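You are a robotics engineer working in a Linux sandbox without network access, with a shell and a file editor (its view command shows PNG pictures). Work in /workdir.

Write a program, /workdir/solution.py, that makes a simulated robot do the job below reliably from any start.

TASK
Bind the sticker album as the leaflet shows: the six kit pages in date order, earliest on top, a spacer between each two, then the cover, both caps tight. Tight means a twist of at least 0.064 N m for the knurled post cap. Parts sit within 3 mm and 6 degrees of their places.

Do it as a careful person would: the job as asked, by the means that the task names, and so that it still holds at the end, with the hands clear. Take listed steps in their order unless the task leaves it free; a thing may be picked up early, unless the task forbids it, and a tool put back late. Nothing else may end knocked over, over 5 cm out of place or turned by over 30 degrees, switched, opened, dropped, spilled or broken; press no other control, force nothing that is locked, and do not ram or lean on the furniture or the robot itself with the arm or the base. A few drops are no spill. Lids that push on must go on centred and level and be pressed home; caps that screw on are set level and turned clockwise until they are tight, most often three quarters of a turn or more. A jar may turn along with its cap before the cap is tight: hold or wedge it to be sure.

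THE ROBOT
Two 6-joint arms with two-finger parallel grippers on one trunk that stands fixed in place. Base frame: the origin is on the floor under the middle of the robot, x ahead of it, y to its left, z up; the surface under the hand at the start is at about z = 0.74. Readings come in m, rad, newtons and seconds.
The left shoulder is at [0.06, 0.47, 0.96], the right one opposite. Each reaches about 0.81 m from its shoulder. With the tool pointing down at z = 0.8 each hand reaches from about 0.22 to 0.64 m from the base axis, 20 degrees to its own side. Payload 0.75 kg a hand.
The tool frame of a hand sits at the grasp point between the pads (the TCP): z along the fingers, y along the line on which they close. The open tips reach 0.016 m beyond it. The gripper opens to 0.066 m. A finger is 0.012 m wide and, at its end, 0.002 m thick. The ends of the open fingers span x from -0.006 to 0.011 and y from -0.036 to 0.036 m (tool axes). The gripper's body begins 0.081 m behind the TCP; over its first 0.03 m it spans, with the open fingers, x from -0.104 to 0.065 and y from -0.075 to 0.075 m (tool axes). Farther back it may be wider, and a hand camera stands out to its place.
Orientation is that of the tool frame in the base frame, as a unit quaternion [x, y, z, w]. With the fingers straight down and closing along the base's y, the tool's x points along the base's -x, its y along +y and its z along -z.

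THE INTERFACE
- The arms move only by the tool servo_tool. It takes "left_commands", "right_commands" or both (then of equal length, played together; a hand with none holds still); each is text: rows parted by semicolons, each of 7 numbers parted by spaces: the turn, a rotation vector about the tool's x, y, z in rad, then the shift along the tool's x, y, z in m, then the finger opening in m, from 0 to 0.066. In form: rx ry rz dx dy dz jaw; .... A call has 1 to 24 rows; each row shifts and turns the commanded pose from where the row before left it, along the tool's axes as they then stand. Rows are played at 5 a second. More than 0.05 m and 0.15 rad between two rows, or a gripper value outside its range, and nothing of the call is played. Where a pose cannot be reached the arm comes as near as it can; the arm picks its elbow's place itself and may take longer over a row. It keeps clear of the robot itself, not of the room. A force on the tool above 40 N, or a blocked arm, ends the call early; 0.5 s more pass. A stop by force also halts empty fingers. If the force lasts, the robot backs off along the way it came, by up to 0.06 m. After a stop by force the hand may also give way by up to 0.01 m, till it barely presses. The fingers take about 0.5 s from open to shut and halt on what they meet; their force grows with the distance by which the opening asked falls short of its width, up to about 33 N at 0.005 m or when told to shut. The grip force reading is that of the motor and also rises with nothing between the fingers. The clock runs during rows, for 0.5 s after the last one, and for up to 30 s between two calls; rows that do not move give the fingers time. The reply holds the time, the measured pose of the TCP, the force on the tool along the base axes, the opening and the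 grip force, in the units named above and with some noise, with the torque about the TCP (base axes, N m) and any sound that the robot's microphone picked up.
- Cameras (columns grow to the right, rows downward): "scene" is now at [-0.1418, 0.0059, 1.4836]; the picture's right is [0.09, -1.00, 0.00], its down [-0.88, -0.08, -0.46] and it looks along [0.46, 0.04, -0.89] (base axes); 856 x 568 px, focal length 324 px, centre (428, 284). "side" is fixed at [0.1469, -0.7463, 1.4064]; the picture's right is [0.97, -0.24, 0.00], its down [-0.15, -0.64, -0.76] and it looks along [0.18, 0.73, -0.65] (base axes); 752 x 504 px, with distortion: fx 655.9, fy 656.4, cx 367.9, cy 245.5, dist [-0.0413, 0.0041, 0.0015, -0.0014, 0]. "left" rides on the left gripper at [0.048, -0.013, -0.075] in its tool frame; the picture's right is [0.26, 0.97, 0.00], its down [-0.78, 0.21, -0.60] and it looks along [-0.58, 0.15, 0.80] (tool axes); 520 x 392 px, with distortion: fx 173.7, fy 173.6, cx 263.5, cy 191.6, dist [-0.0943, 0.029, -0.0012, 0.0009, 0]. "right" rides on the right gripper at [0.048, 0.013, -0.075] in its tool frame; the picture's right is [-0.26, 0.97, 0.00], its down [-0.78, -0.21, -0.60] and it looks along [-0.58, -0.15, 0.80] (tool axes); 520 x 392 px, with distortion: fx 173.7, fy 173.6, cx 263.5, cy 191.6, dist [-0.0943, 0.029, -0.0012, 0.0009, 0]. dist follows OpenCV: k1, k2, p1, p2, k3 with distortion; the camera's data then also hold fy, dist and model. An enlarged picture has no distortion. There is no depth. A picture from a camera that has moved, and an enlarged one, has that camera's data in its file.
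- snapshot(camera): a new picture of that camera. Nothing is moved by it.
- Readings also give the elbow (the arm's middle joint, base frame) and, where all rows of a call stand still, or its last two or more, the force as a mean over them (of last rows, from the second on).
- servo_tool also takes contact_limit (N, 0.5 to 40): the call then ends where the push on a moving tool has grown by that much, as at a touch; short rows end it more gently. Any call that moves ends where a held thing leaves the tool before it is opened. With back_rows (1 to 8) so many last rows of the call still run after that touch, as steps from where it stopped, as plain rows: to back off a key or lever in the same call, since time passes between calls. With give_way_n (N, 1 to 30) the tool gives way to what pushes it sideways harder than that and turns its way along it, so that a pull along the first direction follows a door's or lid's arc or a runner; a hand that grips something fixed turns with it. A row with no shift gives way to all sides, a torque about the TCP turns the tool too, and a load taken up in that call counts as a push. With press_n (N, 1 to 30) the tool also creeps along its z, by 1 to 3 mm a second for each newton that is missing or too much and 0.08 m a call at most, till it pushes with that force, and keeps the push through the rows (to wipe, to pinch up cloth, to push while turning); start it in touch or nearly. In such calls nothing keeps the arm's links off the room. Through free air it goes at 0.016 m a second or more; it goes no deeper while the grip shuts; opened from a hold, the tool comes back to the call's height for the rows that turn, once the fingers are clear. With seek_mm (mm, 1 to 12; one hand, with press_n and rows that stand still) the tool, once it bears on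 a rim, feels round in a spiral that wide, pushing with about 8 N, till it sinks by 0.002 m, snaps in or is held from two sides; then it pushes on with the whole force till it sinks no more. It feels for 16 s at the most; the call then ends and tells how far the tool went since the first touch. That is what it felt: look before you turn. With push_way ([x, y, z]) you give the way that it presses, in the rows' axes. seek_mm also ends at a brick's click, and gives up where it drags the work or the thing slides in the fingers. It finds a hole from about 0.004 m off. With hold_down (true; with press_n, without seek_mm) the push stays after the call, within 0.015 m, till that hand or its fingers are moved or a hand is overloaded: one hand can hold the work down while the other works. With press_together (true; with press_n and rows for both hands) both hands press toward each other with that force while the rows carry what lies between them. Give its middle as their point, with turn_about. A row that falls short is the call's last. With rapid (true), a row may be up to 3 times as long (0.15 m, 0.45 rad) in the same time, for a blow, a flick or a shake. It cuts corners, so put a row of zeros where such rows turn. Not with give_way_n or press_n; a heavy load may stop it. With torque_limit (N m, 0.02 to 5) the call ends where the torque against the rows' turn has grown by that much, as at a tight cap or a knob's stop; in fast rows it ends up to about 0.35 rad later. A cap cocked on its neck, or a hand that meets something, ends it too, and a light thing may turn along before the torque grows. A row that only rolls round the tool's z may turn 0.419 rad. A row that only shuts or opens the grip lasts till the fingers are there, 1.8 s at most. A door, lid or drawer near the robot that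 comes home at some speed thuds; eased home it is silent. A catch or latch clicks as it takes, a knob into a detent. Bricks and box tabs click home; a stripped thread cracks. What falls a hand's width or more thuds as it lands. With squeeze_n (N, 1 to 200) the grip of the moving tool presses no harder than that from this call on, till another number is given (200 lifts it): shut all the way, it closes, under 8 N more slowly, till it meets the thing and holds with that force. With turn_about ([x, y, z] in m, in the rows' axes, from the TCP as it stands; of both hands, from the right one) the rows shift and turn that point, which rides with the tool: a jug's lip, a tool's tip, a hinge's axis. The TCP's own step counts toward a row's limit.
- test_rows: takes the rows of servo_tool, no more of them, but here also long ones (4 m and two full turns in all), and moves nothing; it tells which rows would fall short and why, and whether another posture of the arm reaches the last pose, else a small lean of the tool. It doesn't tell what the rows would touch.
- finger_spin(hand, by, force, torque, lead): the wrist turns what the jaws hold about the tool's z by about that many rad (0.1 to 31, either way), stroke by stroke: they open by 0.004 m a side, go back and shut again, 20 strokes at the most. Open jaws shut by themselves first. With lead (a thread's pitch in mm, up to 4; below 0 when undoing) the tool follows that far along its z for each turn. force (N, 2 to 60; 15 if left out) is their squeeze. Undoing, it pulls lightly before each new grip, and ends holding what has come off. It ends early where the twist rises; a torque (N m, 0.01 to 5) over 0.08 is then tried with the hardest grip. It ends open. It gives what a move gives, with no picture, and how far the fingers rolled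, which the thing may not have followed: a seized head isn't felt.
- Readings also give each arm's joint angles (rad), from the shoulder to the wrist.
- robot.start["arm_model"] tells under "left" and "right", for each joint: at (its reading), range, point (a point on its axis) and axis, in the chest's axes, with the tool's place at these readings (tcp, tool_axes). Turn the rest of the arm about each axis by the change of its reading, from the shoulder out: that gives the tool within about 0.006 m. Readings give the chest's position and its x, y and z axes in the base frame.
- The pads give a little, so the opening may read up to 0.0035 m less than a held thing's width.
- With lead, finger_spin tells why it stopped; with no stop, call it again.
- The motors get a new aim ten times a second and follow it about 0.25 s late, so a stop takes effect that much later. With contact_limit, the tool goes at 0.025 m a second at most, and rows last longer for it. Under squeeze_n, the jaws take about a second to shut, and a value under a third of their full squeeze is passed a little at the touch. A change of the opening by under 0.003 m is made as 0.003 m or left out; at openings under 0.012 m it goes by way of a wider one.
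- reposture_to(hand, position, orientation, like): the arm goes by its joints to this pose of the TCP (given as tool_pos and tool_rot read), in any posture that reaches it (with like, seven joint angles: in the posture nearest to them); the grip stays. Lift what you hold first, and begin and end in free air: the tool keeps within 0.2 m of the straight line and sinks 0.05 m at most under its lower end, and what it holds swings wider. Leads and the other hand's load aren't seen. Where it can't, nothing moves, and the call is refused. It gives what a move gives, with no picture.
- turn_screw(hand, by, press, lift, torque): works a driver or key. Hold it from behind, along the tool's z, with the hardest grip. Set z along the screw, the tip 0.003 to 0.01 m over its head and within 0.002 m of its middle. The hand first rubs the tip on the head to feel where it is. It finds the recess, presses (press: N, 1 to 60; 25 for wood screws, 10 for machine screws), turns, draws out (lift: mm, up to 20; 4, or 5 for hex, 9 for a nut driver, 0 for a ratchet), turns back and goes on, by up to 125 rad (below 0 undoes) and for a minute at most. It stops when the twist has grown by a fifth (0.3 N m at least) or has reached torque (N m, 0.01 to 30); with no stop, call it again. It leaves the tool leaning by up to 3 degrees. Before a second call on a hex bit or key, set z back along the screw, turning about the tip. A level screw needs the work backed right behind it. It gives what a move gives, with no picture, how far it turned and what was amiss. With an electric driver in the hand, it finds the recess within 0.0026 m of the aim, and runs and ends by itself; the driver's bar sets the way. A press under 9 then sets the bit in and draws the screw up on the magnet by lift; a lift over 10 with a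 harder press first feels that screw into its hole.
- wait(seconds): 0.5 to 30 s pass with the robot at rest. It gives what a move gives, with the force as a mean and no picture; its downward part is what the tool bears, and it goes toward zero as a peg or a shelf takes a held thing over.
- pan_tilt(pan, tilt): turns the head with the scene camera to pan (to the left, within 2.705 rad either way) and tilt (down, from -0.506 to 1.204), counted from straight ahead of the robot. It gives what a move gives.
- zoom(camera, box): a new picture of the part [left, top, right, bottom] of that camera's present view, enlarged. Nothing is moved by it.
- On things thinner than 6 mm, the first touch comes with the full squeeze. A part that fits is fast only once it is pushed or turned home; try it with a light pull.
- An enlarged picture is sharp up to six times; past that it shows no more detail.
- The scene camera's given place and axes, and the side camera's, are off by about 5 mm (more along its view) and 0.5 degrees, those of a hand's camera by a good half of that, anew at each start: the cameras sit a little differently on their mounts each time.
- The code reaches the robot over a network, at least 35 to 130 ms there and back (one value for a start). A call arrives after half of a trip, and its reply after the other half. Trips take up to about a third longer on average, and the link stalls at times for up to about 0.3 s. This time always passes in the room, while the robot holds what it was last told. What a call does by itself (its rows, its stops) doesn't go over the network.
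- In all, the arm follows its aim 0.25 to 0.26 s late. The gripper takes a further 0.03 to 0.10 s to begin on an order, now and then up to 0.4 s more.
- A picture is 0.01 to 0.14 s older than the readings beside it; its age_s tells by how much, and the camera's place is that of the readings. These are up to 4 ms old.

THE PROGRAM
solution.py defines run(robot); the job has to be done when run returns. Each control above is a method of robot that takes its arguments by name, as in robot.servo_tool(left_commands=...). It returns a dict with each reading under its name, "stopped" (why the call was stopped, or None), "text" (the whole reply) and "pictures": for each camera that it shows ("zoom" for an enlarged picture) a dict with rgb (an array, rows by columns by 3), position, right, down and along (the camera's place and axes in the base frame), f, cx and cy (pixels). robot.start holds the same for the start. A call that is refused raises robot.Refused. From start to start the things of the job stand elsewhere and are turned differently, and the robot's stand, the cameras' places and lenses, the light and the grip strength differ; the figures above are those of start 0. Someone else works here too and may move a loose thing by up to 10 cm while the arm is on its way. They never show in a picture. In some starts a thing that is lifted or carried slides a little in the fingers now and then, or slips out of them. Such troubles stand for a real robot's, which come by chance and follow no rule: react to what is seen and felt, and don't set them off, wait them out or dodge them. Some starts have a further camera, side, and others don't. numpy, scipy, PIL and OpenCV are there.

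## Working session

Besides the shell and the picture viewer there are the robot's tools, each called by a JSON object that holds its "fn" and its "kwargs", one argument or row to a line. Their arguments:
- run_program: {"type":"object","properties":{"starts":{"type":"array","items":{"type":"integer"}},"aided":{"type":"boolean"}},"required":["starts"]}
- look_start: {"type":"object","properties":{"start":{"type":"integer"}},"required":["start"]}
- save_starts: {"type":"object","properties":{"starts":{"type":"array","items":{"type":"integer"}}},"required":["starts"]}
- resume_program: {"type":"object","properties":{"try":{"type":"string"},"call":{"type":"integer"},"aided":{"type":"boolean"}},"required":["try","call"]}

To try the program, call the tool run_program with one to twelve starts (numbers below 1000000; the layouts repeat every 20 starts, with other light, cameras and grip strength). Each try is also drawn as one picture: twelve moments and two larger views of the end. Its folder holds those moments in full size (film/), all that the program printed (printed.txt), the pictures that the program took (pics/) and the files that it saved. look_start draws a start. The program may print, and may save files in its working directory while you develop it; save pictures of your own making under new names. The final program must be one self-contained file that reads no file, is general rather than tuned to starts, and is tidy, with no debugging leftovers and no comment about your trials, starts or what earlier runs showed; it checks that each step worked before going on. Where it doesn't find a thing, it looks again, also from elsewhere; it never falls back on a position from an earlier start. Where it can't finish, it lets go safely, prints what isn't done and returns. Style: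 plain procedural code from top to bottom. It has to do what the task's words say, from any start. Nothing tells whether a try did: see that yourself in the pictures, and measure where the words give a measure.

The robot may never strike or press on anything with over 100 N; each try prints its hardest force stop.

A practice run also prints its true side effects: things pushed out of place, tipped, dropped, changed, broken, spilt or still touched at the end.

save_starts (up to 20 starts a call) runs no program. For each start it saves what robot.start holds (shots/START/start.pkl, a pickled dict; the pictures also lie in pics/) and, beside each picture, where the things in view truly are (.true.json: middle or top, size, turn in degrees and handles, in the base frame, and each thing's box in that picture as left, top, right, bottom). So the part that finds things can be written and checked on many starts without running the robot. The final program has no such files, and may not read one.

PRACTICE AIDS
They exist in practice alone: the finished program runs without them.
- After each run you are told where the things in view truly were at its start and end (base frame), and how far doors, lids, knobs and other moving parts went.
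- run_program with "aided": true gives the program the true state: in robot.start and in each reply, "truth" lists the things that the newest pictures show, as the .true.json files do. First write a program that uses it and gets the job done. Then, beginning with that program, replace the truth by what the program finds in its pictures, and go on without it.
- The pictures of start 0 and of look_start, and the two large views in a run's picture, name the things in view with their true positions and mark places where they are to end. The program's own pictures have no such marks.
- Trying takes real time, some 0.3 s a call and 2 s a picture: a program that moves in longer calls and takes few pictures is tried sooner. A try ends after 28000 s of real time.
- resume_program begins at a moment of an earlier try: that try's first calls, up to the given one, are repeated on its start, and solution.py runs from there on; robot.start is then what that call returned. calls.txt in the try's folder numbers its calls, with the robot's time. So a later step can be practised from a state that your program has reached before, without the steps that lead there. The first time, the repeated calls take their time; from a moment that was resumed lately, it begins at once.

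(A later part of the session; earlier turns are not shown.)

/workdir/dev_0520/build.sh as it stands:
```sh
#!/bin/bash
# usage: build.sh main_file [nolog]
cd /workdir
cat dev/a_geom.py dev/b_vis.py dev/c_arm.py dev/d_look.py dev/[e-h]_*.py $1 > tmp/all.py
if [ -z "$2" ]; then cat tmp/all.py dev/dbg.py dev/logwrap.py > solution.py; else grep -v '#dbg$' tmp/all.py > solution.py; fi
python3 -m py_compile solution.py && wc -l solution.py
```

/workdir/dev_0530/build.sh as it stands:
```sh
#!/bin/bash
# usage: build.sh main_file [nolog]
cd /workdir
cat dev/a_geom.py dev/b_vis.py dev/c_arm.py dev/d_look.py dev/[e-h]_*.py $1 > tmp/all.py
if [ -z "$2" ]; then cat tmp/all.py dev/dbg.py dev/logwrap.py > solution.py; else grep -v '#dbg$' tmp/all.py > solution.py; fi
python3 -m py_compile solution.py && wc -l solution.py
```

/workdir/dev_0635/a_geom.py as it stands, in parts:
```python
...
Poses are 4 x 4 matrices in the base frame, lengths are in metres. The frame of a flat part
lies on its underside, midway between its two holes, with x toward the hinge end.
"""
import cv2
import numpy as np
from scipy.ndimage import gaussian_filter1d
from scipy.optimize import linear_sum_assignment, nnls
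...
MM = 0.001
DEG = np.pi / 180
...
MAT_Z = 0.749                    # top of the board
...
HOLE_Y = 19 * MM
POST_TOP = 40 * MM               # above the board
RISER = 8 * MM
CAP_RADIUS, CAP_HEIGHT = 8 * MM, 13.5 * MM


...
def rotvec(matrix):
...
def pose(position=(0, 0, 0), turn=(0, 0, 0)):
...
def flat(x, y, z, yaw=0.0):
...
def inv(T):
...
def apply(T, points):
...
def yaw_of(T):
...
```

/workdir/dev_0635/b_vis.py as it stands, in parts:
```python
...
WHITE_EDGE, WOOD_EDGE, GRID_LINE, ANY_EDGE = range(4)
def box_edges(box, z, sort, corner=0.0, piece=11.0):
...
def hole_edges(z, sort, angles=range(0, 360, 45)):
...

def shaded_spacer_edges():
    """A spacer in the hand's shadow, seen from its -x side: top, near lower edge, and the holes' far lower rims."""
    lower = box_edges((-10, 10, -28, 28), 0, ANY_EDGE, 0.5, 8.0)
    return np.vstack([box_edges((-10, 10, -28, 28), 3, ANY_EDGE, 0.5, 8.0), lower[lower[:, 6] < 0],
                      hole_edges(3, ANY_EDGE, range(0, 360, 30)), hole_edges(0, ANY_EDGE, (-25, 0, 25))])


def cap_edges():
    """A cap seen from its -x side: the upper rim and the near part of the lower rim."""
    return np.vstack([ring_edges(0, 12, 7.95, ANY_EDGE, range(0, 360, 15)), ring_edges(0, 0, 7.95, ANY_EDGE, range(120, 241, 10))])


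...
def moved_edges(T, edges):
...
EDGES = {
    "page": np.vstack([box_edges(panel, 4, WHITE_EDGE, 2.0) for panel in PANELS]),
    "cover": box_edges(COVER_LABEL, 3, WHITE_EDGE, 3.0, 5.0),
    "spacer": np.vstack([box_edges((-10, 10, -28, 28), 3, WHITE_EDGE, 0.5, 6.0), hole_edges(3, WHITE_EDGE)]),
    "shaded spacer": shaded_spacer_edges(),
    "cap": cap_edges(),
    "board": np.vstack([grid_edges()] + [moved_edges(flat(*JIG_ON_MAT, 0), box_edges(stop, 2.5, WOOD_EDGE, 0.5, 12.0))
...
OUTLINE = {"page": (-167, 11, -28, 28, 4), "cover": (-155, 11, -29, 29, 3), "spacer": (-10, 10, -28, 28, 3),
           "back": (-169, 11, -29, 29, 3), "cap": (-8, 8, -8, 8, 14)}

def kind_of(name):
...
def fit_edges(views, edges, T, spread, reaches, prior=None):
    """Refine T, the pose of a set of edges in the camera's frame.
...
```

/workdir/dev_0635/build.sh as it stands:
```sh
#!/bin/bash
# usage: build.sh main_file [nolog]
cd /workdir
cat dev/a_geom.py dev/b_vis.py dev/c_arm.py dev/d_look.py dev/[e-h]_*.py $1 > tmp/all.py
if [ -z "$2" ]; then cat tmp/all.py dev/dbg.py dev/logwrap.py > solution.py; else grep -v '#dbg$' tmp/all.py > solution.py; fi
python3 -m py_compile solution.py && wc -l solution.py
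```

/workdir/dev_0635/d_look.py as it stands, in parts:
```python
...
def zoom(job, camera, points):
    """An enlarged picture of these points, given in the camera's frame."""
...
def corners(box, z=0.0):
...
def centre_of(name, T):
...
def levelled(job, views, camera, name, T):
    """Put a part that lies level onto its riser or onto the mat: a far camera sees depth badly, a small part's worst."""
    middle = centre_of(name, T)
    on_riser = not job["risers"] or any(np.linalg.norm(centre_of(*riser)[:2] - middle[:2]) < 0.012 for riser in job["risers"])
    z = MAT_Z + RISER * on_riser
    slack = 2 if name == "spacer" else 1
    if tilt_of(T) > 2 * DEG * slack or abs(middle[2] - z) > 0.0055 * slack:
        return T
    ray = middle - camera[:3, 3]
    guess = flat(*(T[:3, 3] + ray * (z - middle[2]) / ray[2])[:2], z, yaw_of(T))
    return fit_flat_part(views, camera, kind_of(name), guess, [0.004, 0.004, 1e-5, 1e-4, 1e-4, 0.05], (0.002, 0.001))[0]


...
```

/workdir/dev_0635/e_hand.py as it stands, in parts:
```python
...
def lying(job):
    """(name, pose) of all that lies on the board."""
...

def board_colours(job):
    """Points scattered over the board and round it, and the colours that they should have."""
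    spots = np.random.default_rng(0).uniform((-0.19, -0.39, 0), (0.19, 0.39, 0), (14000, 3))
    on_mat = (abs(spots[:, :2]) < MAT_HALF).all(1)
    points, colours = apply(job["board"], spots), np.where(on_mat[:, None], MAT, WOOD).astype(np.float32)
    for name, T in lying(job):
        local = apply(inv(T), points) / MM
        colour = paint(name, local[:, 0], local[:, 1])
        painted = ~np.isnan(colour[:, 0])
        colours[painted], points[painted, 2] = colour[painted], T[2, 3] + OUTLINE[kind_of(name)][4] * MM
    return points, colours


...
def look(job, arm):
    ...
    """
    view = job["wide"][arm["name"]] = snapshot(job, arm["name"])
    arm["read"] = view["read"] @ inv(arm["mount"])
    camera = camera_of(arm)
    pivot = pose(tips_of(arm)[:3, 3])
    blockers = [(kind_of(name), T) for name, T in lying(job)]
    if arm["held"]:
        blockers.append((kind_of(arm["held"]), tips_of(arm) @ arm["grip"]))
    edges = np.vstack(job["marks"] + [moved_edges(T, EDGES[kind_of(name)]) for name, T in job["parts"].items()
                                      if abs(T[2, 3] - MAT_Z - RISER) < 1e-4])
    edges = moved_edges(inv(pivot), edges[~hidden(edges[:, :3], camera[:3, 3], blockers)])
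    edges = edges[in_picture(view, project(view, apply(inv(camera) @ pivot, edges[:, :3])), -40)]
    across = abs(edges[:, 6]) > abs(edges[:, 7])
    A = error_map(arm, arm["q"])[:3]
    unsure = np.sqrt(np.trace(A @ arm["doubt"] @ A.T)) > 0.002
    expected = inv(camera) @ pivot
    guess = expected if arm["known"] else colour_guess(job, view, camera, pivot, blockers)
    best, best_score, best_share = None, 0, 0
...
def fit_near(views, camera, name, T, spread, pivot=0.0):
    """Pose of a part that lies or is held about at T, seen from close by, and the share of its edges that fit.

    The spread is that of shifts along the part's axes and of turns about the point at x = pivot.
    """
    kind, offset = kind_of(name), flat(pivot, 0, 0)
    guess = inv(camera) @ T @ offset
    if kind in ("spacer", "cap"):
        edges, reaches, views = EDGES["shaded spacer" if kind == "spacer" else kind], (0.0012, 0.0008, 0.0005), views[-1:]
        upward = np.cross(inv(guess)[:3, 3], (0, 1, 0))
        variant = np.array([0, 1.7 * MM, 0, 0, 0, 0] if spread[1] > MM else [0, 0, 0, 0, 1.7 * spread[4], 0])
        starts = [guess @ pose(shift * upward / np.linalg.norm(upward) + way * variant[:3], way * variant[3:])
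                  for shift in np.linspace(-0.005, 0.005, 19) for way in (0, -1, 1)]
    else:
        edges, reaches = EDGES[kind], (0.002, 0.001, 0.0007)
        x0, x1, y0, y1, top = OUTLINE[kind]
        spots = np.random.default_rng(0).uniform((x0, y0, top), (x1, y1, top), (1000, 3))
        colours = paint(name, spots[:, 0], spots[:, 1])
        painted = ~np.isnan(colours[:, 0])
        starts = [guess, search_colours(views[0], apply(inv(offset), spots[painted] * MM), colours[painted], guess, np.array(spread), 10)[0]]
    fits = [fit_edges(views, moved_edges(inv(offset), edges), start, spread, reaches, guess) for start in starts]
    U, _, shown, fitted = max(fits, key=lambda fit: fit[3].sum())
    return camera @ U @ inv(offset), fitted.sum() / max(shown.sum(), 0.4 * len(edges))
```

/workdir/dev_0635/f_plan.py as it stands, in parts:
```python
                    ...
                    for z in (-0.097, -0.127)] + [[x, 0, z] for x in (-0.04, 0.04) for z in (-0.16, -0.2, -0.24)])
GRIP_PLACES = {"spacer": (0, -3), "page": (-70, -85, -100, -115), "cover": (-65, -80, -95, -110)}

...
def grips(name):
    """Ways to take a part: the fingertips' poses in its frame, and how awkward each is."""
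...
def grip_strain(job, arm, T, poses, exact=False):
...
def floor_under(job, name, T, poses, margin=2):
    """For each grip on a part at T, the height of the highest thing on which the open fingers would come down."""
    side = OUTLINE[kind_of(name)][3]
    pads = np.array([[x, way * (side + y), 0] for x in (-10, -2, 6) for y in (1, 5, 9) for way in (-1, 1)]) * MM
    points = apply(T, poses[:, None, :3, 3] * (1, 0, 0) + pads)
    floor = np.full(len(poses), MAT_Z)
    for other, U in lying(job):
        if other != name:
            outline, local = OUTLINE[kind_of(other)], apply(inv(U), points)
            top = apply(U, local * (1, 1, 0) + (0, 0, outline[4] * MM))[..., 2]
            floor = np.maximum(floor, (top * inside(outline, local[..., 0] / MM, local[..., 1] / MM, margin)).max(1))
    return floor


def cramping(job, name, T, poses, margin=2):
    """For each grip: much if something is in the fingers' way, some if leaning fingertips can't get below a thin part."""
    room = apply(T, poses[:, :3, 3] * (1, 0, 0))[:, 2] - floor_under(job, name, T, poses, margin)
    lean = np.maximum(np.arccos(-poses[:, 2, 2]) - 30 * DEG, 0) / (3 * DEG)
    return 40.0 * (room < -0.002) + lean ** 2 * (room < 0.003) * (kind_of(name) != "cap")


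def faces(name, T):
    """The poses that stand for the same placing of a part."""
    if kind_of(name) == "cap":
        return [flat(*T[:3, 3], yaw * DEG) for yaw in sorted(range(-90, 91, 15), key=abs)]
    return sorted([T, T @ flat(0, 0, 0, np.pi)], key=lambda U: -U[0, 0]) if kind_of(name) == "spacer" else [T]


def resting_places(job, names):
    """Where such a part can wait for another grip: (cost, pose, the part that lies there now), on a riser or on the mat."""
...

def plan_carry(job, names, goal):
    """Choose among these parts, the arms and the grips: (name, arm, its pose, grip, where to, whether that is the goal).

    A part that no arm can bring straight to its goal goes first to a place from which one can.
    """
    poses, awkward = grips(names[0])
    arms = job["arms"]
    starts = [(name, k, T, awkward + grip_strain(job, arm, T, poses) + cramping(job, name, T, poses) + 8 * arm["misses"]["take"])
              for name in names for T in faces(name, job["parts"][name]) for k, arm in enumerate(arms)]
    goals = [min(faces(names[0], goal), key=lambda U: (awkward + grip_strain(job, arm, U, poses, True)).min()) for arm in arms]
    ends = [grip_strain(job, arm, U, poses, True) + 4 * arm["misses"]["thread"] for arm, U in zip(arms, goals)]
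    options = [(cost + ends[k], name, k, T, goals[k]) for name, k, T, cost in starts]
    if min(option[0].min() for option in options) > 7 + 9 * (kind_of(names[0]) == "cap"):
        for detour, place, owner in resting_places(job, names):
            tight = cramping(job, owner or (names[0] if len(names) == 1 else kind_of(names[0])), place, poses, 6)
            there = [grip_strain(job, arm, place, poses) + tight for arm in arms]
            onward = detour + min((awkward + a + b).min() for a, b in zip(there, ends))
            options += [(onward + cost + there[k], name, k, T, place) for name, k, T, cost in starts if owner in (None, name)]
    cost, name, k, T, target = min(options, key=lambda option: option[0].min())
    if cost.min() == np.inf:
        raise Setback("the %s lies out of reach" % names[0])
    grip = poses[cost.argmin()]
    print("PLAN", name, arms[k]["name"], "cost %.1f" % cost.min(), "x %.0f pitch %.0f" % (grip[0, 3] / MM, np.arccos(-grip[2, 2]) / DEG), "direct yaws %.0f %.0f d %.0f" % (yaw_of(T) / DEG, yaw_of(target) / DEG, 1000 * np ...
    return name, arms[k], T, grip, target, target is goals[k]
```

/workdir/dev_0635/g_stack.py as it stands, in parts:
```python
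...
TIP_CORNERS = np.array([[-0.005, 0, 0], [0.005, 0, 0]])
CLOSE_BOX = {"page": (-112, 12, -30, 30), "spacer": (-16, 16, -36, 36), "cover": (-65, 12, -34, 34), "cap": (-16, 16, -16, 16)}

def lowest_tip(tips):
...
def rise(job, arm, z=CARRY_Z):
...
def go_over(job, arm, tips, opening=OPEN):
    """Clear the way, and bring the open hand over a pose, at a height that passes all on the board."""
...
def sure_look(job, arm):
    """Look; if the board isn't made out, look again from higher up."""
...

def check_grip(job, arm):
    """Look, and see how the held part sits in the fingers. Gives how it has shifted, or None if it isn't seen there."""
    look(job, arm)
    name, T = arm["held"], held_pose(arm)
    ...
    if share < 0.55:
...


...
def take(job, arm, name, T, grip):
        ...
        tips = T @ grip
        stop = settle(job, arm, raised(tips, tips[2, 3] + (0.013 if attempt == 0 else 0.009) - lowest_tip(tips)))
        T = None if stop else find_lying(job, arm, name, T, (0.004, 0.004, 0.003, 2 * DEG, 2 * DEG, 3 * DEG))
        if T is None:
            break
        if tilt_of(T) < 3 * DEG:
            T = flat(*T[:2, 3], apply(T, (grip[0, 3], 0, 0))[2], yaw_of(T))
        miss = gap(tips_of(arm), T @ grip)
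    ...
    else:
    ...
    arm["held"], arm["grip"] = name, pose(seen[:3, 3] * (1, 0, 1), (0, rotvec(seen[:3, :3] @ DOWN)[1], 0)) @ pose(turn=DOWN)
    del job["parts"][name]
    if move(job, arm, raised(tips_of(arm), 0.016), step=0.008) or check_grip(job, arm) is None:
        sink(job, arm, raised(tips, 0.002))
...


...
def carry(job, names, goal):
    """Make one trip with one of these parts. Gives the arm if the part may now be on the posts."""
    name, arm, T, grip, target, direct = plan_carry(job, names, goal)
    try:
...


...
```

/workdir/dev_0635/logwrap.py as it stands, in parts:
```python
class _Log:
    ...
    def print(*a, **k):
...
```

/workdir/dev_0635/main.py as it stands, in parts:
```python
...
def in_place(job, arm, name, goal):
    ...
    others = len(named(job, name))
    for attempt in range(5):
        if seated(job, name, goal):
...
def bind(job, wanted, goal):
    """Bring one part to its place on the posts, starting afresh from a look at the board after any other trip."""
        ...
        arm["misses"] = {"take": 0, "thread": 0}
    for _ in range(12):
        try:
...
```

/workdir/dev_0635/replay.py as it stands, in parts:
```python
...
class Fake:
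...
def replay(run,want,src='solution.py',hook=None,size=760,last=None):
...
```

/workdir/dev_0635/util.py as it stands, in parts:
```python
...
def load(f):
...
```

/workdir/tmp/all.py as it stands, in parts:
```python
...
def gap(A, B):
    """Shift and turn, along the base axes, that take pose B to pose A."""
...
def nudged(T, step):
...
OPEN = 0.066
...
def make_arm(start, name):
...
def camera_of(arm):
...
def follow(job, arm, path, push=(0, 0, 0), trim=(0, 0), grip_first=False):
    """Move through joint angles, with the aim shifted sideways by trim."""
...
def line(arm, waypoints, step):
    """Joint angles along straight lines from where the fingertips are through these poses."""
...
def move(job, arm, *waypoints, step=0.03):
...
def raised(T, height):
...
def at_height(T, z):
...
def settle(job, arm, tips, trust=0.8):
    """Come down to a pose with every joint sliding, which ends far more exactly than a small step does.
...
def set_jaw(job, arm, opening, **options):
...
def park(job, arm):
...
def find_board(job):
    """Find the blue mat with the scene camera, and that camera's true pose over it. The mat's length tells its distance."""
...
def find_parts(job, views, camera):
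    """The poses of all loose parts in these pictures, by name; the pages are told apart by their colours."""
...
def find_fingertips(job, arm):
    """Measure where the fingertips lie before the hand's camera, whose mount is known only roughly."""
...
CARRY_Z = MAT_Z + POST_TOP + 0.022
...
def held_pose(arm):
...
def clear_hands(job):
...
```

View /workdir/tmp/a.png

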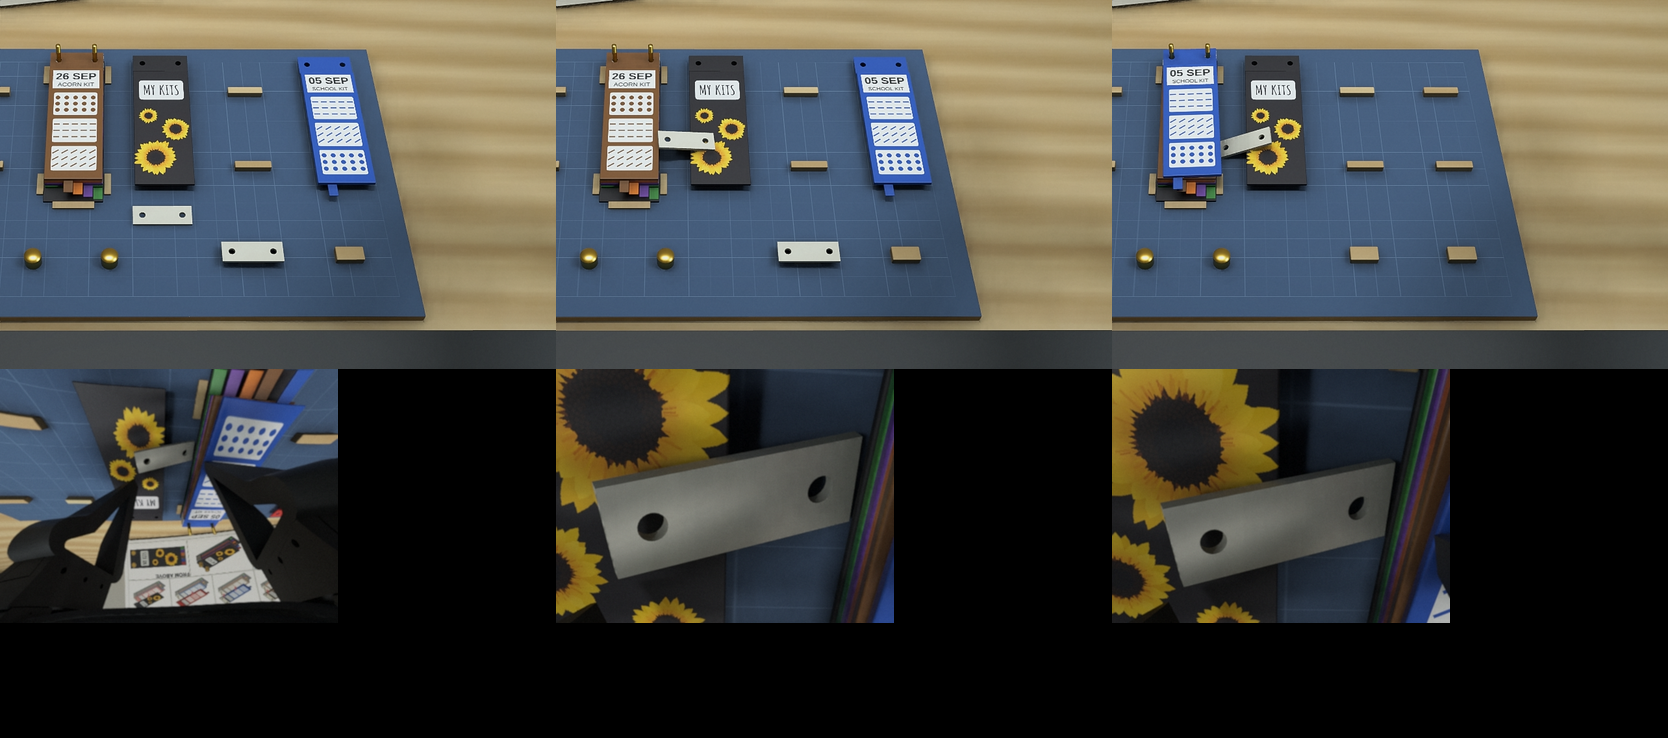

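```bash
cd /workdir && cat dev/exp15.py dev/logwrap.py dev/dbg.py; grep -H "^END" runs/043*/debug.txt; for x in "2018 164" "2018 479" "2008 471"; do set -- $x; python3 dev/sum.py 043_start$1 | grep -A2 "!!  $2" | cut -c1-260; done; cat $(ls shots/*/pics/*scene.true.json | head -1) | head -c 700
```

```text
_steps, _thread, _dropped = steps, thread, []


def steps(job):
    return _steps(job)[:2]


def tighten(job):
    pass


def thread(job, arm, posts):
    kind = kind_of(arm["held"])
    if kind in _dropped:
        return _thread(job, arm, posts)
    _dropped.append(kind)
    share = 0.35 + 0.5 * (job["robot"].start["left_tool_pos"][0] * 997 % 1)
    here = at_height(held_pose(arm), CARRY_Z + 0.004)
    move(job, arm, here @ inv(arm["grip"]), nudged(here, share * gap(at_height(posts, CARRY_Z + 0.004), here)) @ inv(arm["grip"]))
    print("! dropping", kind, share)
    set_jaw(job, arm, OPEN)
    set_jaw(job, arm, 0.0)
    return False


class _Log:
    def __init__(s, robot):
        s.r = robot; s.start = robot.start; s.Refused = robot.Refused; s.log = []; s.n = 0; s.t = 0
    def __getattr__(s, name):
        f = getattr(s.r, name)
        def g(**kw):
            s.n += 1
            r = f(**kw)
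            s.t = r.get('time', s.t)
            s.truth = r.get('truth')
            import time
            s.log.append((s.n, name, kw, {'real': time.time(), **{k: v for k, v in r.items() if k != 'pictures'}}))
            return r
        return g
    def save(s):
        import pickle
        pickle.dump(({k: v for k, v in s.start.items() if k != 'pictures'}, s.log), open('log.pkl', 'wb'))


_run, _print = run, print


def run(robot):
    global print
    import traceback, time
    t0 = time.time()
    w = _Log(robot)
    out = open('debug.txt', 'w')
    def print(*a, **k):
        if a and not str(a[0]).startswith('    '):
            out.write('%4d ' % w.n if not str(a[0]).startswith(('PLAN', 'STROKES')) else '%4d [%.0f s, real %.0f] ' % (w.n, w.t, time.time() - t0))
        _print(*a, **k, file=out, flush=True)
        if a and str(a[0]).startswith(('Not', 'Done', 'left', 'right', '!')) and not any(isinstance(x, str) and x == 'tips' for x in a):
            _print(w.n, *a, **k)
    try:
        _run(w)
    except Exception:
        _print(traceback.format_exc()[-700:])
    finally:
        out.write('END sim %.0f real %.0f' % (w.t, time.time() - t0))
        out.close()
        w.save()


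UNITS = np.array([MM] * 3 + [DEG] * 3)
np.set_printoptions(suppress=True, precision=2, linewidth=200)


def report(what, arm, T, job):
    out = ""
    for x in getattr(job["robot"], "truth", None) or []:
        if "board" in x["name"] or "back" in x["name"]:
            out += " %s %s y%d t%d" % (x["name"].split()[1][1], ",".join("%d" % round(v * 1000) for v in x["centre"]), x["yaw"], x["tilt"])
    print("  " + what, (gap(tips_of(arm), T) / UNITS).round(1), arm["force"].round(), "%.2f" % arm["torque"][2], out)
runs/043_start2008/debug.txt:END sim 1490 real 4541
runs/043_start2012/debug.txt:END sim 1195 real 3704
runs/043_start2015/debug.txt:END sim 1416 real 4339
runs/043_start2016/debug.txt:END sim 1252 real 3652
runs/043_start2017/debug.txt:END sim 1410 real 4632
runs/043_start2018/debug.txt:END sim 1688 real 5420
runs/043_start2022/debug.txt:END sim 1256 real 4184
runs/043_start2023/debug.txt:END sim 917 real 2129
 150 [176/ 352] purple right cost 13.9 x -70 pitch 12 (([-0.04, -0.13, 0. ]), 0) : o !!  164 right arm stopped: stopped in row 5 (right hand): the held thing left the tool; the commanded pose is now the measured one
 168 [200/ 406] purple right cost 14.9 x -100 pitch 9 (([-0.04, -0.13, 0. ]), 0) : o o o
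 209 [253/ 509] purple left cost 2.5 x -85 pitch 27 -> -0 -0 d 572 : o l T 1.00 [ 0. 0.3 0.6 0.1 0. -0. ]
 466 [553/ 1055] brown left cost 4.1 x -115 pitch 18 -> 0 -0 d 574 : o !!  479 left arm stopped: stopped in row 7 (left hand): the held thing left the tool; the commanded pose is now the measured one 0.98 [ 0. -0. -3.3 -0. 0.1 0.2]
 486 [573/ 1130] brown left cost 8.8 x -115 pitch 18 -> 6 -0 d 574 : o o l l l l T 1.00 [ 0. 0.3 0.3 0. -0.1 -0.1]
 536 [643/ 1227] spacer 1 left cost 24.4 x 0 pitch 6 (([-0.1 , 0.12, 0.01]), 30) : o o
 458 [539/ 1100] brown right cost 0.7 x -70 pitch 15 -> -0 -0 d 565 : o !!  471 right arm stopped: stopped in row 5 (right hand): the held thing left the tool; the commanded pose is now the measured one 1.00 [ 0. 0.6 -3.4 0.1 0. -0.5]
 478 [571/ 1189] brown right cost 4.7 x -70 pitch 15 -> 1 -0 d 565 : o l T T 1.00 [ 0. -0.8 -0. 0.2 -0.1 -0.3]
 515 [629/ 1269] spacer 0 left cost 11.7 x 0 pitch 9 (([-0.1 , 0.12, 0.01]), 20) : o LOOK0.28@527
{"time_s": 0.0, "things": [{"name": "green winter kit page", "centre": [0.441, 0.2, 0.759], "size": [0.056, 0.178, 0.004], "yaw": -90.0, "tilt": 0, "foot_top_z": [0.757, 0.761], "box": [367, 189, 396, 240]}, {"name": "spacer strip", "centre": [0.29, 0.28, 0.758], "size": [0.056, 0.02, 0.003], "yaw": -90.0, "tilt": 0, "foot_top_z": [0.757, 0.76], "box": [331, 252, 354, 260]}, {"name": "purple moon kit page", "centre": [0.441, -0.24, 0.759], "size": [0.056, 0.178, 0.004], "yaw": -90.0, "tilt": 0, "foot_top_z": [0.757, 0.761], "box": [527, 199, 551, 252]}, {"name": "spacer strip", "centre": [0.29, 0.19, 0.758], "size": [0.056, 0.02, 0.003], "yaw": -90.0, "tilt": 0, "foot_top_z": [0.757, 0.76], 
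```

```bash
cd /workdir && python3 --version && cat > tmp/hv.py <<'E'
import sys,glob,pickle,time; sys.path.insert(0,'/workdir/tmp'); sys.path.insert(0,'/workdir/dev'); import t6, numpy as np, replay, util, cv2
G=t6.G; B=t6.B
run='043_start2023'; F=replay.Fake(run); L={e[0]:e for e in F.L}
job={'robot':B.R([F.files[c] for c in (14,15,16)]),'wide':{},'bound':{},'risers':[],'arms':[]}
v=G['find_board'](job); job['parts']=G['find_parts'](job,v,job['scene'])
for n,T in zip(['green','spacer b1','purple','spacer b3','orange','spacer b5','brown','spacer b7','blue'],G['places'](job)): job['bound'][n]=T
job['robot']=B.R([F.files[c] for c in (565,566)] if L[565][1]=='zoom' else [F.files[c] for c in (566,567)]); print([L[c][1] for c in range(563,580)])
views=[G['view_of'](util.load(F.files[c])) for c in (566,567)]
job['parts']=G['find_parts'](job,views,job['scene']); job.pop('robot')
im=G['top_view'](views,job['scene'],G['raised'](job['board'],0.008),(-0.16,0.16,-0.36,0.36),0.0005)
im=np.ascontiguousarray(im.transpose(1,0,2)[::-1,::-1]).astype(np.uint8)
for y in range(-360,361,20): cv2.putText(im,str(y),(int((360-y)*2)-12,10),0,.3,(255,255,0),1); cv2.line(im,(int((360-y)*2),12),(int((360-y)*2),20),(255,255,0))
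for x in range(-160,161,20): cv2.putText(im,str(x),(0,int((160-x)*2)+3),0,.3,(255,255,0),1); cv2.line(im,(28,int((160-x)*2)),(36,int((160-x)*2)),(255,255,0))
cv2.imwrite('tmp/a.png',im[...,::-1])
r=im[...,0].astype(int); m=((r>im[...,2].astype(int)+35)&(im[...,1]>110)).astype(np.uint8)
n,lab,st,c=cv2.connectedComponentsWithStats(m)
for s in st[1:]:
    if 300<s[4]<3000: print('y %.1f..%.1f x %.1f..%.1f'%(360-(s[0]+s[2])/2,360-s[0]/2,160-(s[1]+s[3])/2,160-s[1]/2))
pickle.dump(job,open('tmp/job2023.pkl','wb'))
E
python3 tmp/hv.py
```

```text
Python 3.13.15
['zoom', 'servo_tool', 'servo_tool', 'zoom', 'zoom', 'servo_tool', 'snapshot', 'servo_tool', 'reposture_to', 'wait', 'snapshot', 'zoom', 'zoom', 'zoom', 'zoom', 'zoom', 'servo_tool']
y -14.5..-9.0 x 104.0..126.5
y -79.0..-74.0 x 104.5..126.5
y 109.0..158.0 x 91.5..116.5
y 26.0..61.5 x 91.0..98.5
y -325.0..-289.5 x 91.0..98.5
y 289.5..325.0 x 91.0..98.0
y 202.0..237.5 x 91.0..98.0
y -237.0..-202.0 x 91.0..98.0
y -127.0..-108.0 x 50.5..70.0
y -159.0..-131.5 x 29.5..57.5
y -144.5..-103.0 x -12.5..28.5
y 289.5..325.0 x -4.0..3.5
y 202.0..237.5 x -3.5..3.5
y 26.0..61.5 x -3.5..3.5
y -237.0..-202.0 x -3.5..3.5
y -325.0..-289.5 x -4.0..3.5
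y -14.5..-9.0 x -35.0..-12.5
y -63.5..-24.5 x -51.0..-43.5
y -360.0..-357.0 x -85.5..-55.0
y 287.0..312.5 x -106.5..-93.5
y 197.0..222.5 x -106.5..-93.5
y 107.0..132.5 x -106.5..-93.5
y -222.0..-197.0 x -106.5..-93.5
y -312.0..-287.0 x -106.5..-93.5
y -16.0..-3.5 x -109.0..-99.5
y -86.0..-73.0 x -109.0..-99.5
y -360.0..-357.0 x -160.0..-101.0
```

View /workdir/tmp/a.png

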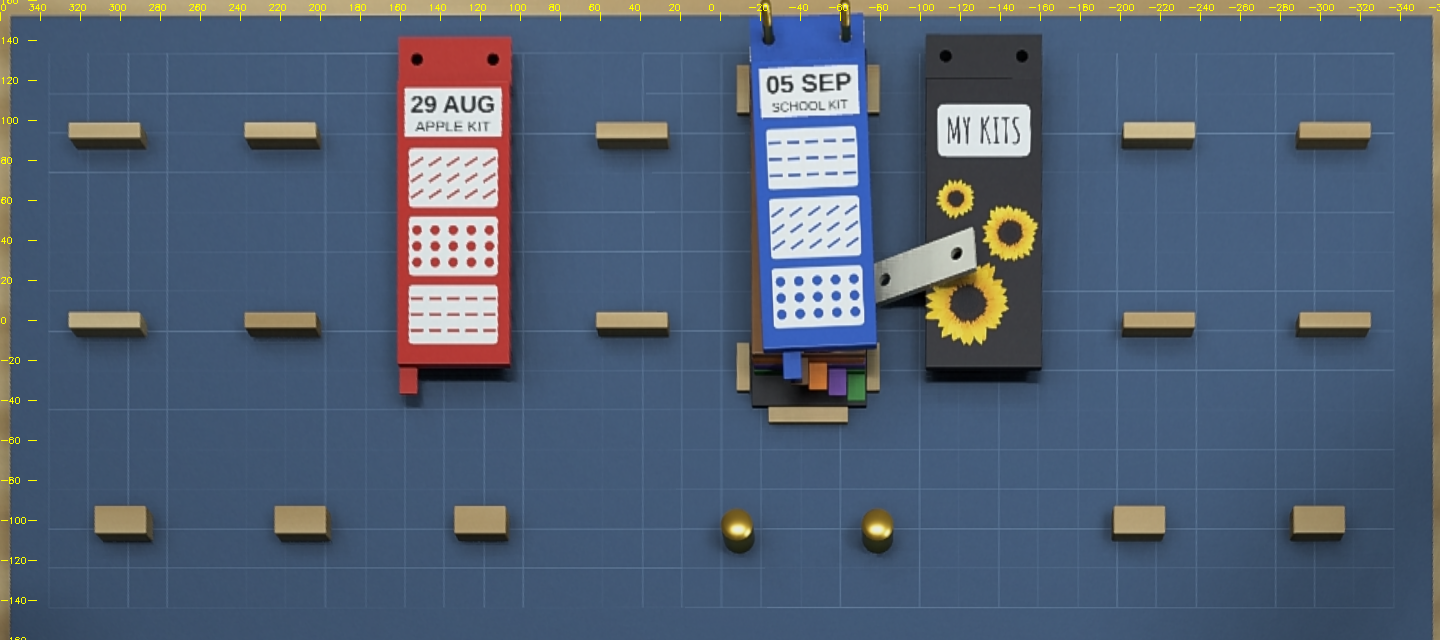

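```bash
cd /workdir && rm -rf dev_0815 && cp -r dev dev_0815 && python3 - <<'E'
def edit(p,*pairs):
    s=open(p).read()
    for old,new in pairs:
        assert s.count(old)==1,(p,old,s.count(old))
        s=s.replace(old,new)
    open(p,'w').write(s)

edit('dev/a_geom.py',
('''lies on its underside, midway between its two holes, with x toward the hinge end.
''','''lies on its underside, midway between its two holes, with x toward the hinge end. The fingers
close along a part's y; a "crosswise" spacer has that frame turned by a quarter.
'''),
('''RISER = 8 * MM
''','''RISER = 8 * MM
RISER_BLOCKS = {"page": (-34, -129), "cover": (-34, -129), "spacer": (0,)}      # mm along the part that lies on them
'''))
s=open('dev/b_vis.py').read()
old=s[s.index('def shaded_spacer_edges'):s.index('def cap_edges')]
edit('dev/b_vis.py',
(old,'''def shaded_spacer_edges(turn):
    """A spacer turned by so many degrees, in the hand's shadow, seen from -x: top, near lower edge, the holes' far lower rims."""
    T, box = flat(0, 0, 0, turn * DEG), (-10, 10, -28, 28)
    lower = moved_edges(T, box_edges(box, 0, ANY_EDGE, 0.5, 8.0))
    rest = [box_edges(box, 3, ANY_EDGE, 0.5, 8.0), hole_edges(3, ANY_EDGE, range(0, 360, 30)),
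            hole_edges(0, ANY_EDGE, np.array([-25, 0, 25]) - turn)]
    return np.vstack([moved_edges(T, np.vstack(rest)), lower[lower[:, 6] < -0.5]])


'''),
('''    "shaded spacer": shaded_spacer_edges(),
''','''    "shaded spacer": shaded_spacer_edges(0),
    "crosswise": shaded_spacer_edges(90),
'''),
('''           "back": (-169, 11, -29, 29, 3), "cap": (-8, 8, -8, 8, 14)}''',
'''           "crosswise": (-28, 28, -10, 10, 3), "back": (-169, 11, -29, 29, 3), "cap": (-8, 8, -8, 8, 14),
           "post": (-3, 3, -3, 3, 40), "block": (-6.5, 6.5, -18, 18, 8)}'''))

edit('dev/d_look.py',
('''    on_riser = not job["risers"] or any(np.linalg.norm(centre_of(*riser)[:2] - middle[:2]) < 0.012 for riser in job["risers"])
    z = MAT_Z + RISER * on_riser
    slack = 2 if name == "spacer" else 1
''','''    slack, near = (2, 0.006) if name == "spacer" else (1, 0.012)
    on_riser = not job["risers"] or any(np.linalg.norm(centre_of(*riser)[:2] - middle[:2]) < near for riser in job["risers"])
    z = MAT_Z + RISER * on_riser
'''))

edit('dev/e_hand.py',
('''def board_colours(job):''','''def fixtures(job):
    """(name, pose) of the posts, and of the wooden blocks on which the parts lie at first."""
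    return ([("post", job["back"] @ flat(0, y, 0)) for y in (-HOLE_Y, HOLE_Y)]
            + [("block", at_height(T @ flat(x * MM, 0, 0), MAT_Z)) for name, T in job["risers"] for x in RISER_BLOCKS[kind_of(name)]])


def on_riser(T):
    return abs(T[2, 3] - MAT_Z - RISER) < 1e-4


def board_colours(job):'''),
('''for name, T in job["parts"].items()
                                      if abs(T[2, 3] - MAT_Z - RISER) < 1e-4])''','''for name, T in job["parts"].items() if on_riser(T)])'''),
('''    if kind in ("spacer", "cap"):''','''    if kind in ("spacer", "crosswise", "cap"):'''))
s=open('dev/e_hand.py').read()
s+='''

def fit_stray(job, view, camera, T):
    """Pose of a spacer that may lie at any height and slant, and the share of its edges that fit.

    T is how the scene camera saw it, which is right but for depth: each try slides its points along that camera's line of sight.
    """
    ray = inv(T)[:3, :3] @ (T[:3, 3] - job["scene"][:3, 3])
    ray /= np.linalg.norm(ray)
    along = np.outer(ray, ray)
    spread = block_diag(0.01 ** 2 * along + 0.002 ** 2 * np.eye(3), (12 * DEG) ** 2 * (np.eye(3) - along) + (3 * DEG) ** 2 * np.eye(3))
    fits = []
    for z in np.arange(0, 0.028, 0.003):
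        for roll in np.array([0, -10, 10, -20, 20]) * DEG:
            for pitch in np.array([0, -20, 20]) * DEG:
                guess = inv(camera) @ T @ pose(ray * (MAT_Z + z - T[2, 3]) / (T[2, :3] @ ray), np.cross((pitch, roll, 0), ray))
                fits.append(fit_edges([view], EDGES["spacer"], guess, spread, (0.003, 0.0015, 0.0008)))
    best = sorted(fits, key=lambda fit: -fit[3].sum())[:12]
    fits = [fit_edges([view], EDGES["shaded spacer"], fit[0], spread, (0.0012, 0.0008, 0.0005)) for fit in best]
    U, _, _, fitted = max(fits, key=lambda fit: fit[3].sum())
    return camera @ U, fitted.mean()
'''
open('dev/e_hand.py','w').write(s)
edit('dev/a_geom.py',('from scipy.ndimage import','from scipy.linalg import block_diag\nfrom scipy.ndimage import'))

edit('dev/f_plan.py',
('''GRIP_PLACES = {"spacer": (0, -3), ''','''GRIP_PLACES = {"spacer": (0, -3), "crosswise": (0, -8, 8), '''),
('''    for other, U in lying(job):
        if other != name:''','''    for other, U in lying(job) + fixtures(job):
        if not name.endswith(other):'''),
('''    """For each grip: much if something is in the fingers' way, some if leaning fingertips can't get below a thin part."""''',
'''    """For each grip: much if something is in the fingers' way, some if they can't get below a thin part or stand at two heights."""'''),
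('''    return 40.0 * (room < -0.002) + lean ** 2 * (room < 0.003) * (kind_of(name) != "cap")''',
'''    uneven = min(abs(T[2, 1]) * OUTLINE[kind_of(name)][3] / 0.7, 6)
    return 40.0 * (room < -0.002) + (lean ** 2 * (room < 0.003) + uneven ** 2) * (kind_of(name) != "cap")'''),
('''key=lambda U: -U[0, 0]) if kind_of(name) == "spacer" else [T]''','''key=lambda U: -U[0, 0]) if kind_of(name) in ("spacer", "crosswise") else [T]'''),
('''def plan_carry(job, names, goal):''','''def ways_to_take(job, name, T):
    """(name, which arm, the part's pose, what each grip costs) for each arm and each side from which it may come."""
    poses, awkward = grips(name)
    return [(name, k, U, awkward + grip_strain(job, arm, U, poses) + cramping(job, name, U, poses) + 8 * arm["misses"]["take"])
            for U in faces(name, T) for k, arm in enumerate(job["arms"])]


def crosswise_moves(job, name, places):
    """Ways to take a spacer by its long edges to one of these free places, each a (cost, pose)."""
    name, quarter, T = "crosswise " + name, flat(0, 0, 0, np.pi / 2), job["parts"][name]
    starts = ways_to_take(job, name, T @ quarter)
    return [(onward + cost + there, name, k, U, target) for onward, place in sorted(places, key=lambda place: place[0])[:25]
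            for _, j, target, there in ways_to_take(job, name, place @ quarter) for _, k, U, cost in starts if j == k]


def plan_carry(job, names, goal):'''),
('''    starts = [(name, k, T, awkward + grip_strain(job, arm, T, poses) + cramping(job, name, T, poses) + 8 * arm["misses"]["take"])
              for name in names for T in faces(name, job["parts"][name]) for k, arm in enumerate(arms)]
''','''    starts = [way for name in names for way in ways_to_take(job, name, job["parts"][name])]
'''),
('''        for detour, place, owner in resting_places(job, names):
''','''        free = []
        for detour, place, owner in resting_places(job, names):
'''),
('''for name, k, T, cost in starts if owner in (None, name)]
''','''for name, k, T, cost in starts if owner in (None, name)]
            free += [(onward + 4, place)] * (owner is None)
        if strays(job, names):
            options += crosswise_moves(job, names[0], free)
'''),
('''    grip = poses[cost.argmin()]
''','''    grip = grips(name)[0][cost.argmin()]
'''),
('''def ways_to_take(job''','''def strays(job, names):
    """Those of these parts that are spacers and lie on no riser."""
    return [name for name in names if kind_of(name) == "spacer" and not on_riser(job["parts"][name])]


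def ways_to_take(job'''))

edit('dev/g_stack.py',
('''"spacer": (-16, 16, -36, 36), "cover"''','''"spacer": (-16, 16, -36, 36), "crosswise": (-36, 36, -16, 16),
             "cover"'''),
('''def check_grip(job, arm):''','''def inspect(job, name):
    """Look at a stray spacer from a safe height, since it may lie on or against other things."""
    _, k, T, cost = min(ways_to_take(job, name, job["parts"][name]), key=lambda way: way[3].min())
    arm = job["arms"][k]
    if cost.min() < np.inf:
        go_over(job, arm, flat(*T[:3, 3], yaw_of(T)) @ grips(name)[0][cost.argmin()])
        sure_look(job, arm)
        points = np.vstack([corners((-0.026, 0.022, -0.04, 0.04), z) for z in (0, 0.03)])
        view = zoom(job, arm["name"], apply(inv(camera_of(arm)) @ flat(*T[:2, 3], MAT_Z, yaw_of(T)), points))
        U, share = fit_stray(job, view, camera_of(arm), T)
        print("INSPECT", name, "%.2f" % share, ((inv(job["board"]) @ U)[:3, 3] / MM).round(1), (rotvec(inv(job["board"]) @ U) / DEG).round(1))  #dbg
        job.setdefault("shots", []).append((job["wide"][arm["name"]], view, camera_of(arm), T, U, share))  #dbg
        if share > 0.6:
            job["parts"][name] = raised(U, 0.0002 * on_riser(U))


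def check_grip(job, arm):'''),
('''        stop = settle(job, arm, raised(tips, tips[2, 3] + (0.013 if attempt == 0 else 0.009) - lowest_tip(tips)))
''','''        top = max(tips[2, 3], floor_under(job, name, T, grip[None], 4)[0] - 0.003)
        stop = settle(job, arm, raised(tips, top + (0.013 if attempt == 0 else 0.009) - lowest_tip(tips)))
'''),
('''    if T is None:
        rise(job, arm)
        return False
    tips = grip_pose''','''    if T is None or floor_under(job, name, T, grip[None], 0)[0] > (T @ grip)[2, 3] + 0.004:
        rise(job, arm)
        return False
    tips = grip_pose'''),
('''    del job["parts"][name]
''','''    del job["parts"][name.removeprefix("crosswise ")]
'''),
('''    """Make one trip with one of these parts. Gives the arm if the part may now be on the posts."""
''','''    """Make one trip with one of these parts, a stray one first. Gives the arm if the part may now be on the posts."""
    for name in strays(job, names)[:1]:
        names = [name]
        inspect(job, name)
'''))
E
dev/build.sh dev/main.py && cat > tmp/hv2.py <<'E'
import sys,glob,pickle,time; sys.path.insert(0,'/workdir/tmp'); sys.path.insert(0,'/workdir/dev'); import t6, numpy as np, replay, util, cv2
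G=t6.G; B=t6.B; G['print']=print
run='043_start2023'; F=replay.Fake(run); L={e[0]:e for e in F.L}
job=pickle.load(open('tmp/job2023.pkl','rb'))
job['arms']=[G['make_arm'](F.start,n) for n in ('left','right')]
def setarm(arm,c):
    cc=max(k for k in L if k<c and 'left_tool_pos' in L[k][3]); G['note_readings'](arm,L[cc][3])
for arm in job['arms']:
    c=min(k for k in L if L[k][1]=='snapshot' and L[k][2]['camera']==arm['name']); setarm(arm,c)
    arm['mount']=G['inv'](arm['read'])@G['view_of'](util.load(F.files[c]))['read']; arm['misses']={'take':0,'thread':0}
T0=job['parts']['spacer 0']; data=[]
for c in (573,603):
    arm=job['arms'][L[c][2]['camera']=='right']; setarm(arm,c); job['robot']=B.R([F.files[c]]*2); G['look'](job,arm); G['look'](job,arm)
    view=G['view_of'](util.load(F.files[c+2])); t=time.time()
    U,share=G['fit_stray'](job,view,G['camera_of'](arm),T0)
    print(c,'%.2f'%share,((G['inv'](job['board'])@U)[:3,3]*1000).round(1),(G['rotvec'](G['inv'](job['board'])@U)*57.3).round(1),'%.1fs'%(time.time()-t))
job['parts']['spacer 0']=U; job.pop('robot'); pickle.dump(job,open('tmp/job2023b.pkl','wb'))
t=time.time(); G['plan_carry'](job,['spacer 0'],G['places'](job)[9]); print(time.time()-t)
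E
python3 tmp/hv2.py
```

```text
1789 solution.py
  look left 0.60 True ((0, 0), [(95, 61), (43, 35)]) moved [-0.7 17.7 -1.9 -0.5  2.   0.8] sd [0.07 0.07 0.06 0.03 0.05 0.03]
  look left 0.59 False ((0, 0), [(95, 60), (40, 32)]) moved [ 0. -0.  0. -0.  0. -0.] sd [0.07 0.07 0.06 0.03 0.06 0.03]
573 0.91 [  22.5 -101.    10.2] [-21.1   0.5   4.3] 2.9s
  look right 0.74 True ((0, 0), [(64, 55), (47, 39)]) moved [-3.5 18.7  4.1  1.6 -1.1 -3.1] sd [0.08 0.07 0.09 0.04 0.08 0.04]
  look right 0.69 False ((0, 0), [(64, 55), (52, 40)]) moved [-0.  0. -0.  0. -0. -0.] sd [0.09 0.07 0.09 0.04 0.08 0.04]
603 0.95 [  22.7 -101.9   10.7] [-21.4   0.    3.9] 2.6s
PLAN crosswise spacer 0 left cost 16.8 x 0 pitch 9 (array([-0.1 ,  0.12,  0.01]), -90)
1.8944246768951416
```

```bash
cd /workdir && cat > dev/exp21.py <<'E'


class _Jaw:
    def __init__(s, k): s.k = k
    def __float__(s):
        s.k -= 1
        return 0.0 if s.k >= 0 else OPEN


_thread, _todo = thread, []


def thread(job, arm, posts):
    if not _todo:
        return _thread(job, arm, posts)
    share, dx, dy, dyaw = _todo.pop()
    over = at_height(posts, CARRY_Z + 0.004)
    here = at_height(held_pose(arm), over[2, 3])
    move(job, arm, here @ inv(arm["grip"]))
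    there = nudged(here, min(share + 0.2, 0.85) * gap(over, here) + np.array([dx, dy, 0, 0, 0, dyaw]))
    path = line(arm, [there @ inv(arm["grip"])], 0.03)
    arm["jaw"] = _Jaw(max(len(path) - 3, 0))
    print("! dropping", arm["held"], "%.2f" % share)
    try:
        follow(job, arm, path)
    finally:
        set_jaw(job, arm, OPEN)
        set_jaw(job, arm, 0.0)
    return False


def run(robot):
    import pickle
    job = {"robot": robot, "arms": [make_arm(robot.start, name) for name in ("left", "right")],
           "bound": {}, "parts": {}, "risers": [], "wide": {}}
    rng = np.random.default_rng(int(robot.start["pictures"]["scene"]["rgb"].sum()) + SEED)
    for arm in job["arms"]:
        park(job, arm)
        find_fingertips(job, arm)
    views = find_board(job)
    job["parts"] = find_parts(job, views, job["scene"])
    import time
    t0 = time.time()
    for k in range(DROPS):
        if time.time() - t0 > 400:
            break
        _todo.append((rng.uniform(0.1, 0.65), rng.uniform(-0.02, 0), rng.uniform(-0.015, 0.015), rng.uniform(-0.2, 0.2)))
        try:
            bind(job, "spacer", raised(job["back"], 0.003 * (k + 1)))
            print("! recovered", k)
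        except (Unfinished, Setback, robot.Refused) as trouble:
            print("! FAILED", k, trouble)
            break
    clear_hands(job)
    pickle.dump({k: v for k, v in job.items() if k != "robot"}, open("job.pkl", "wb"))
E
(sed 's/for _ in range(12):/for _ in range(6):/; s/for attempt in range(5):/for attempt in range(3):/' dev/main.py; echo; echo "DROPS, SEED = 3, 0"; cat dev/exp21.py) > tmp/m.py; dev/build.sh tmp/m.py
```

```text
1846 solution.py
```

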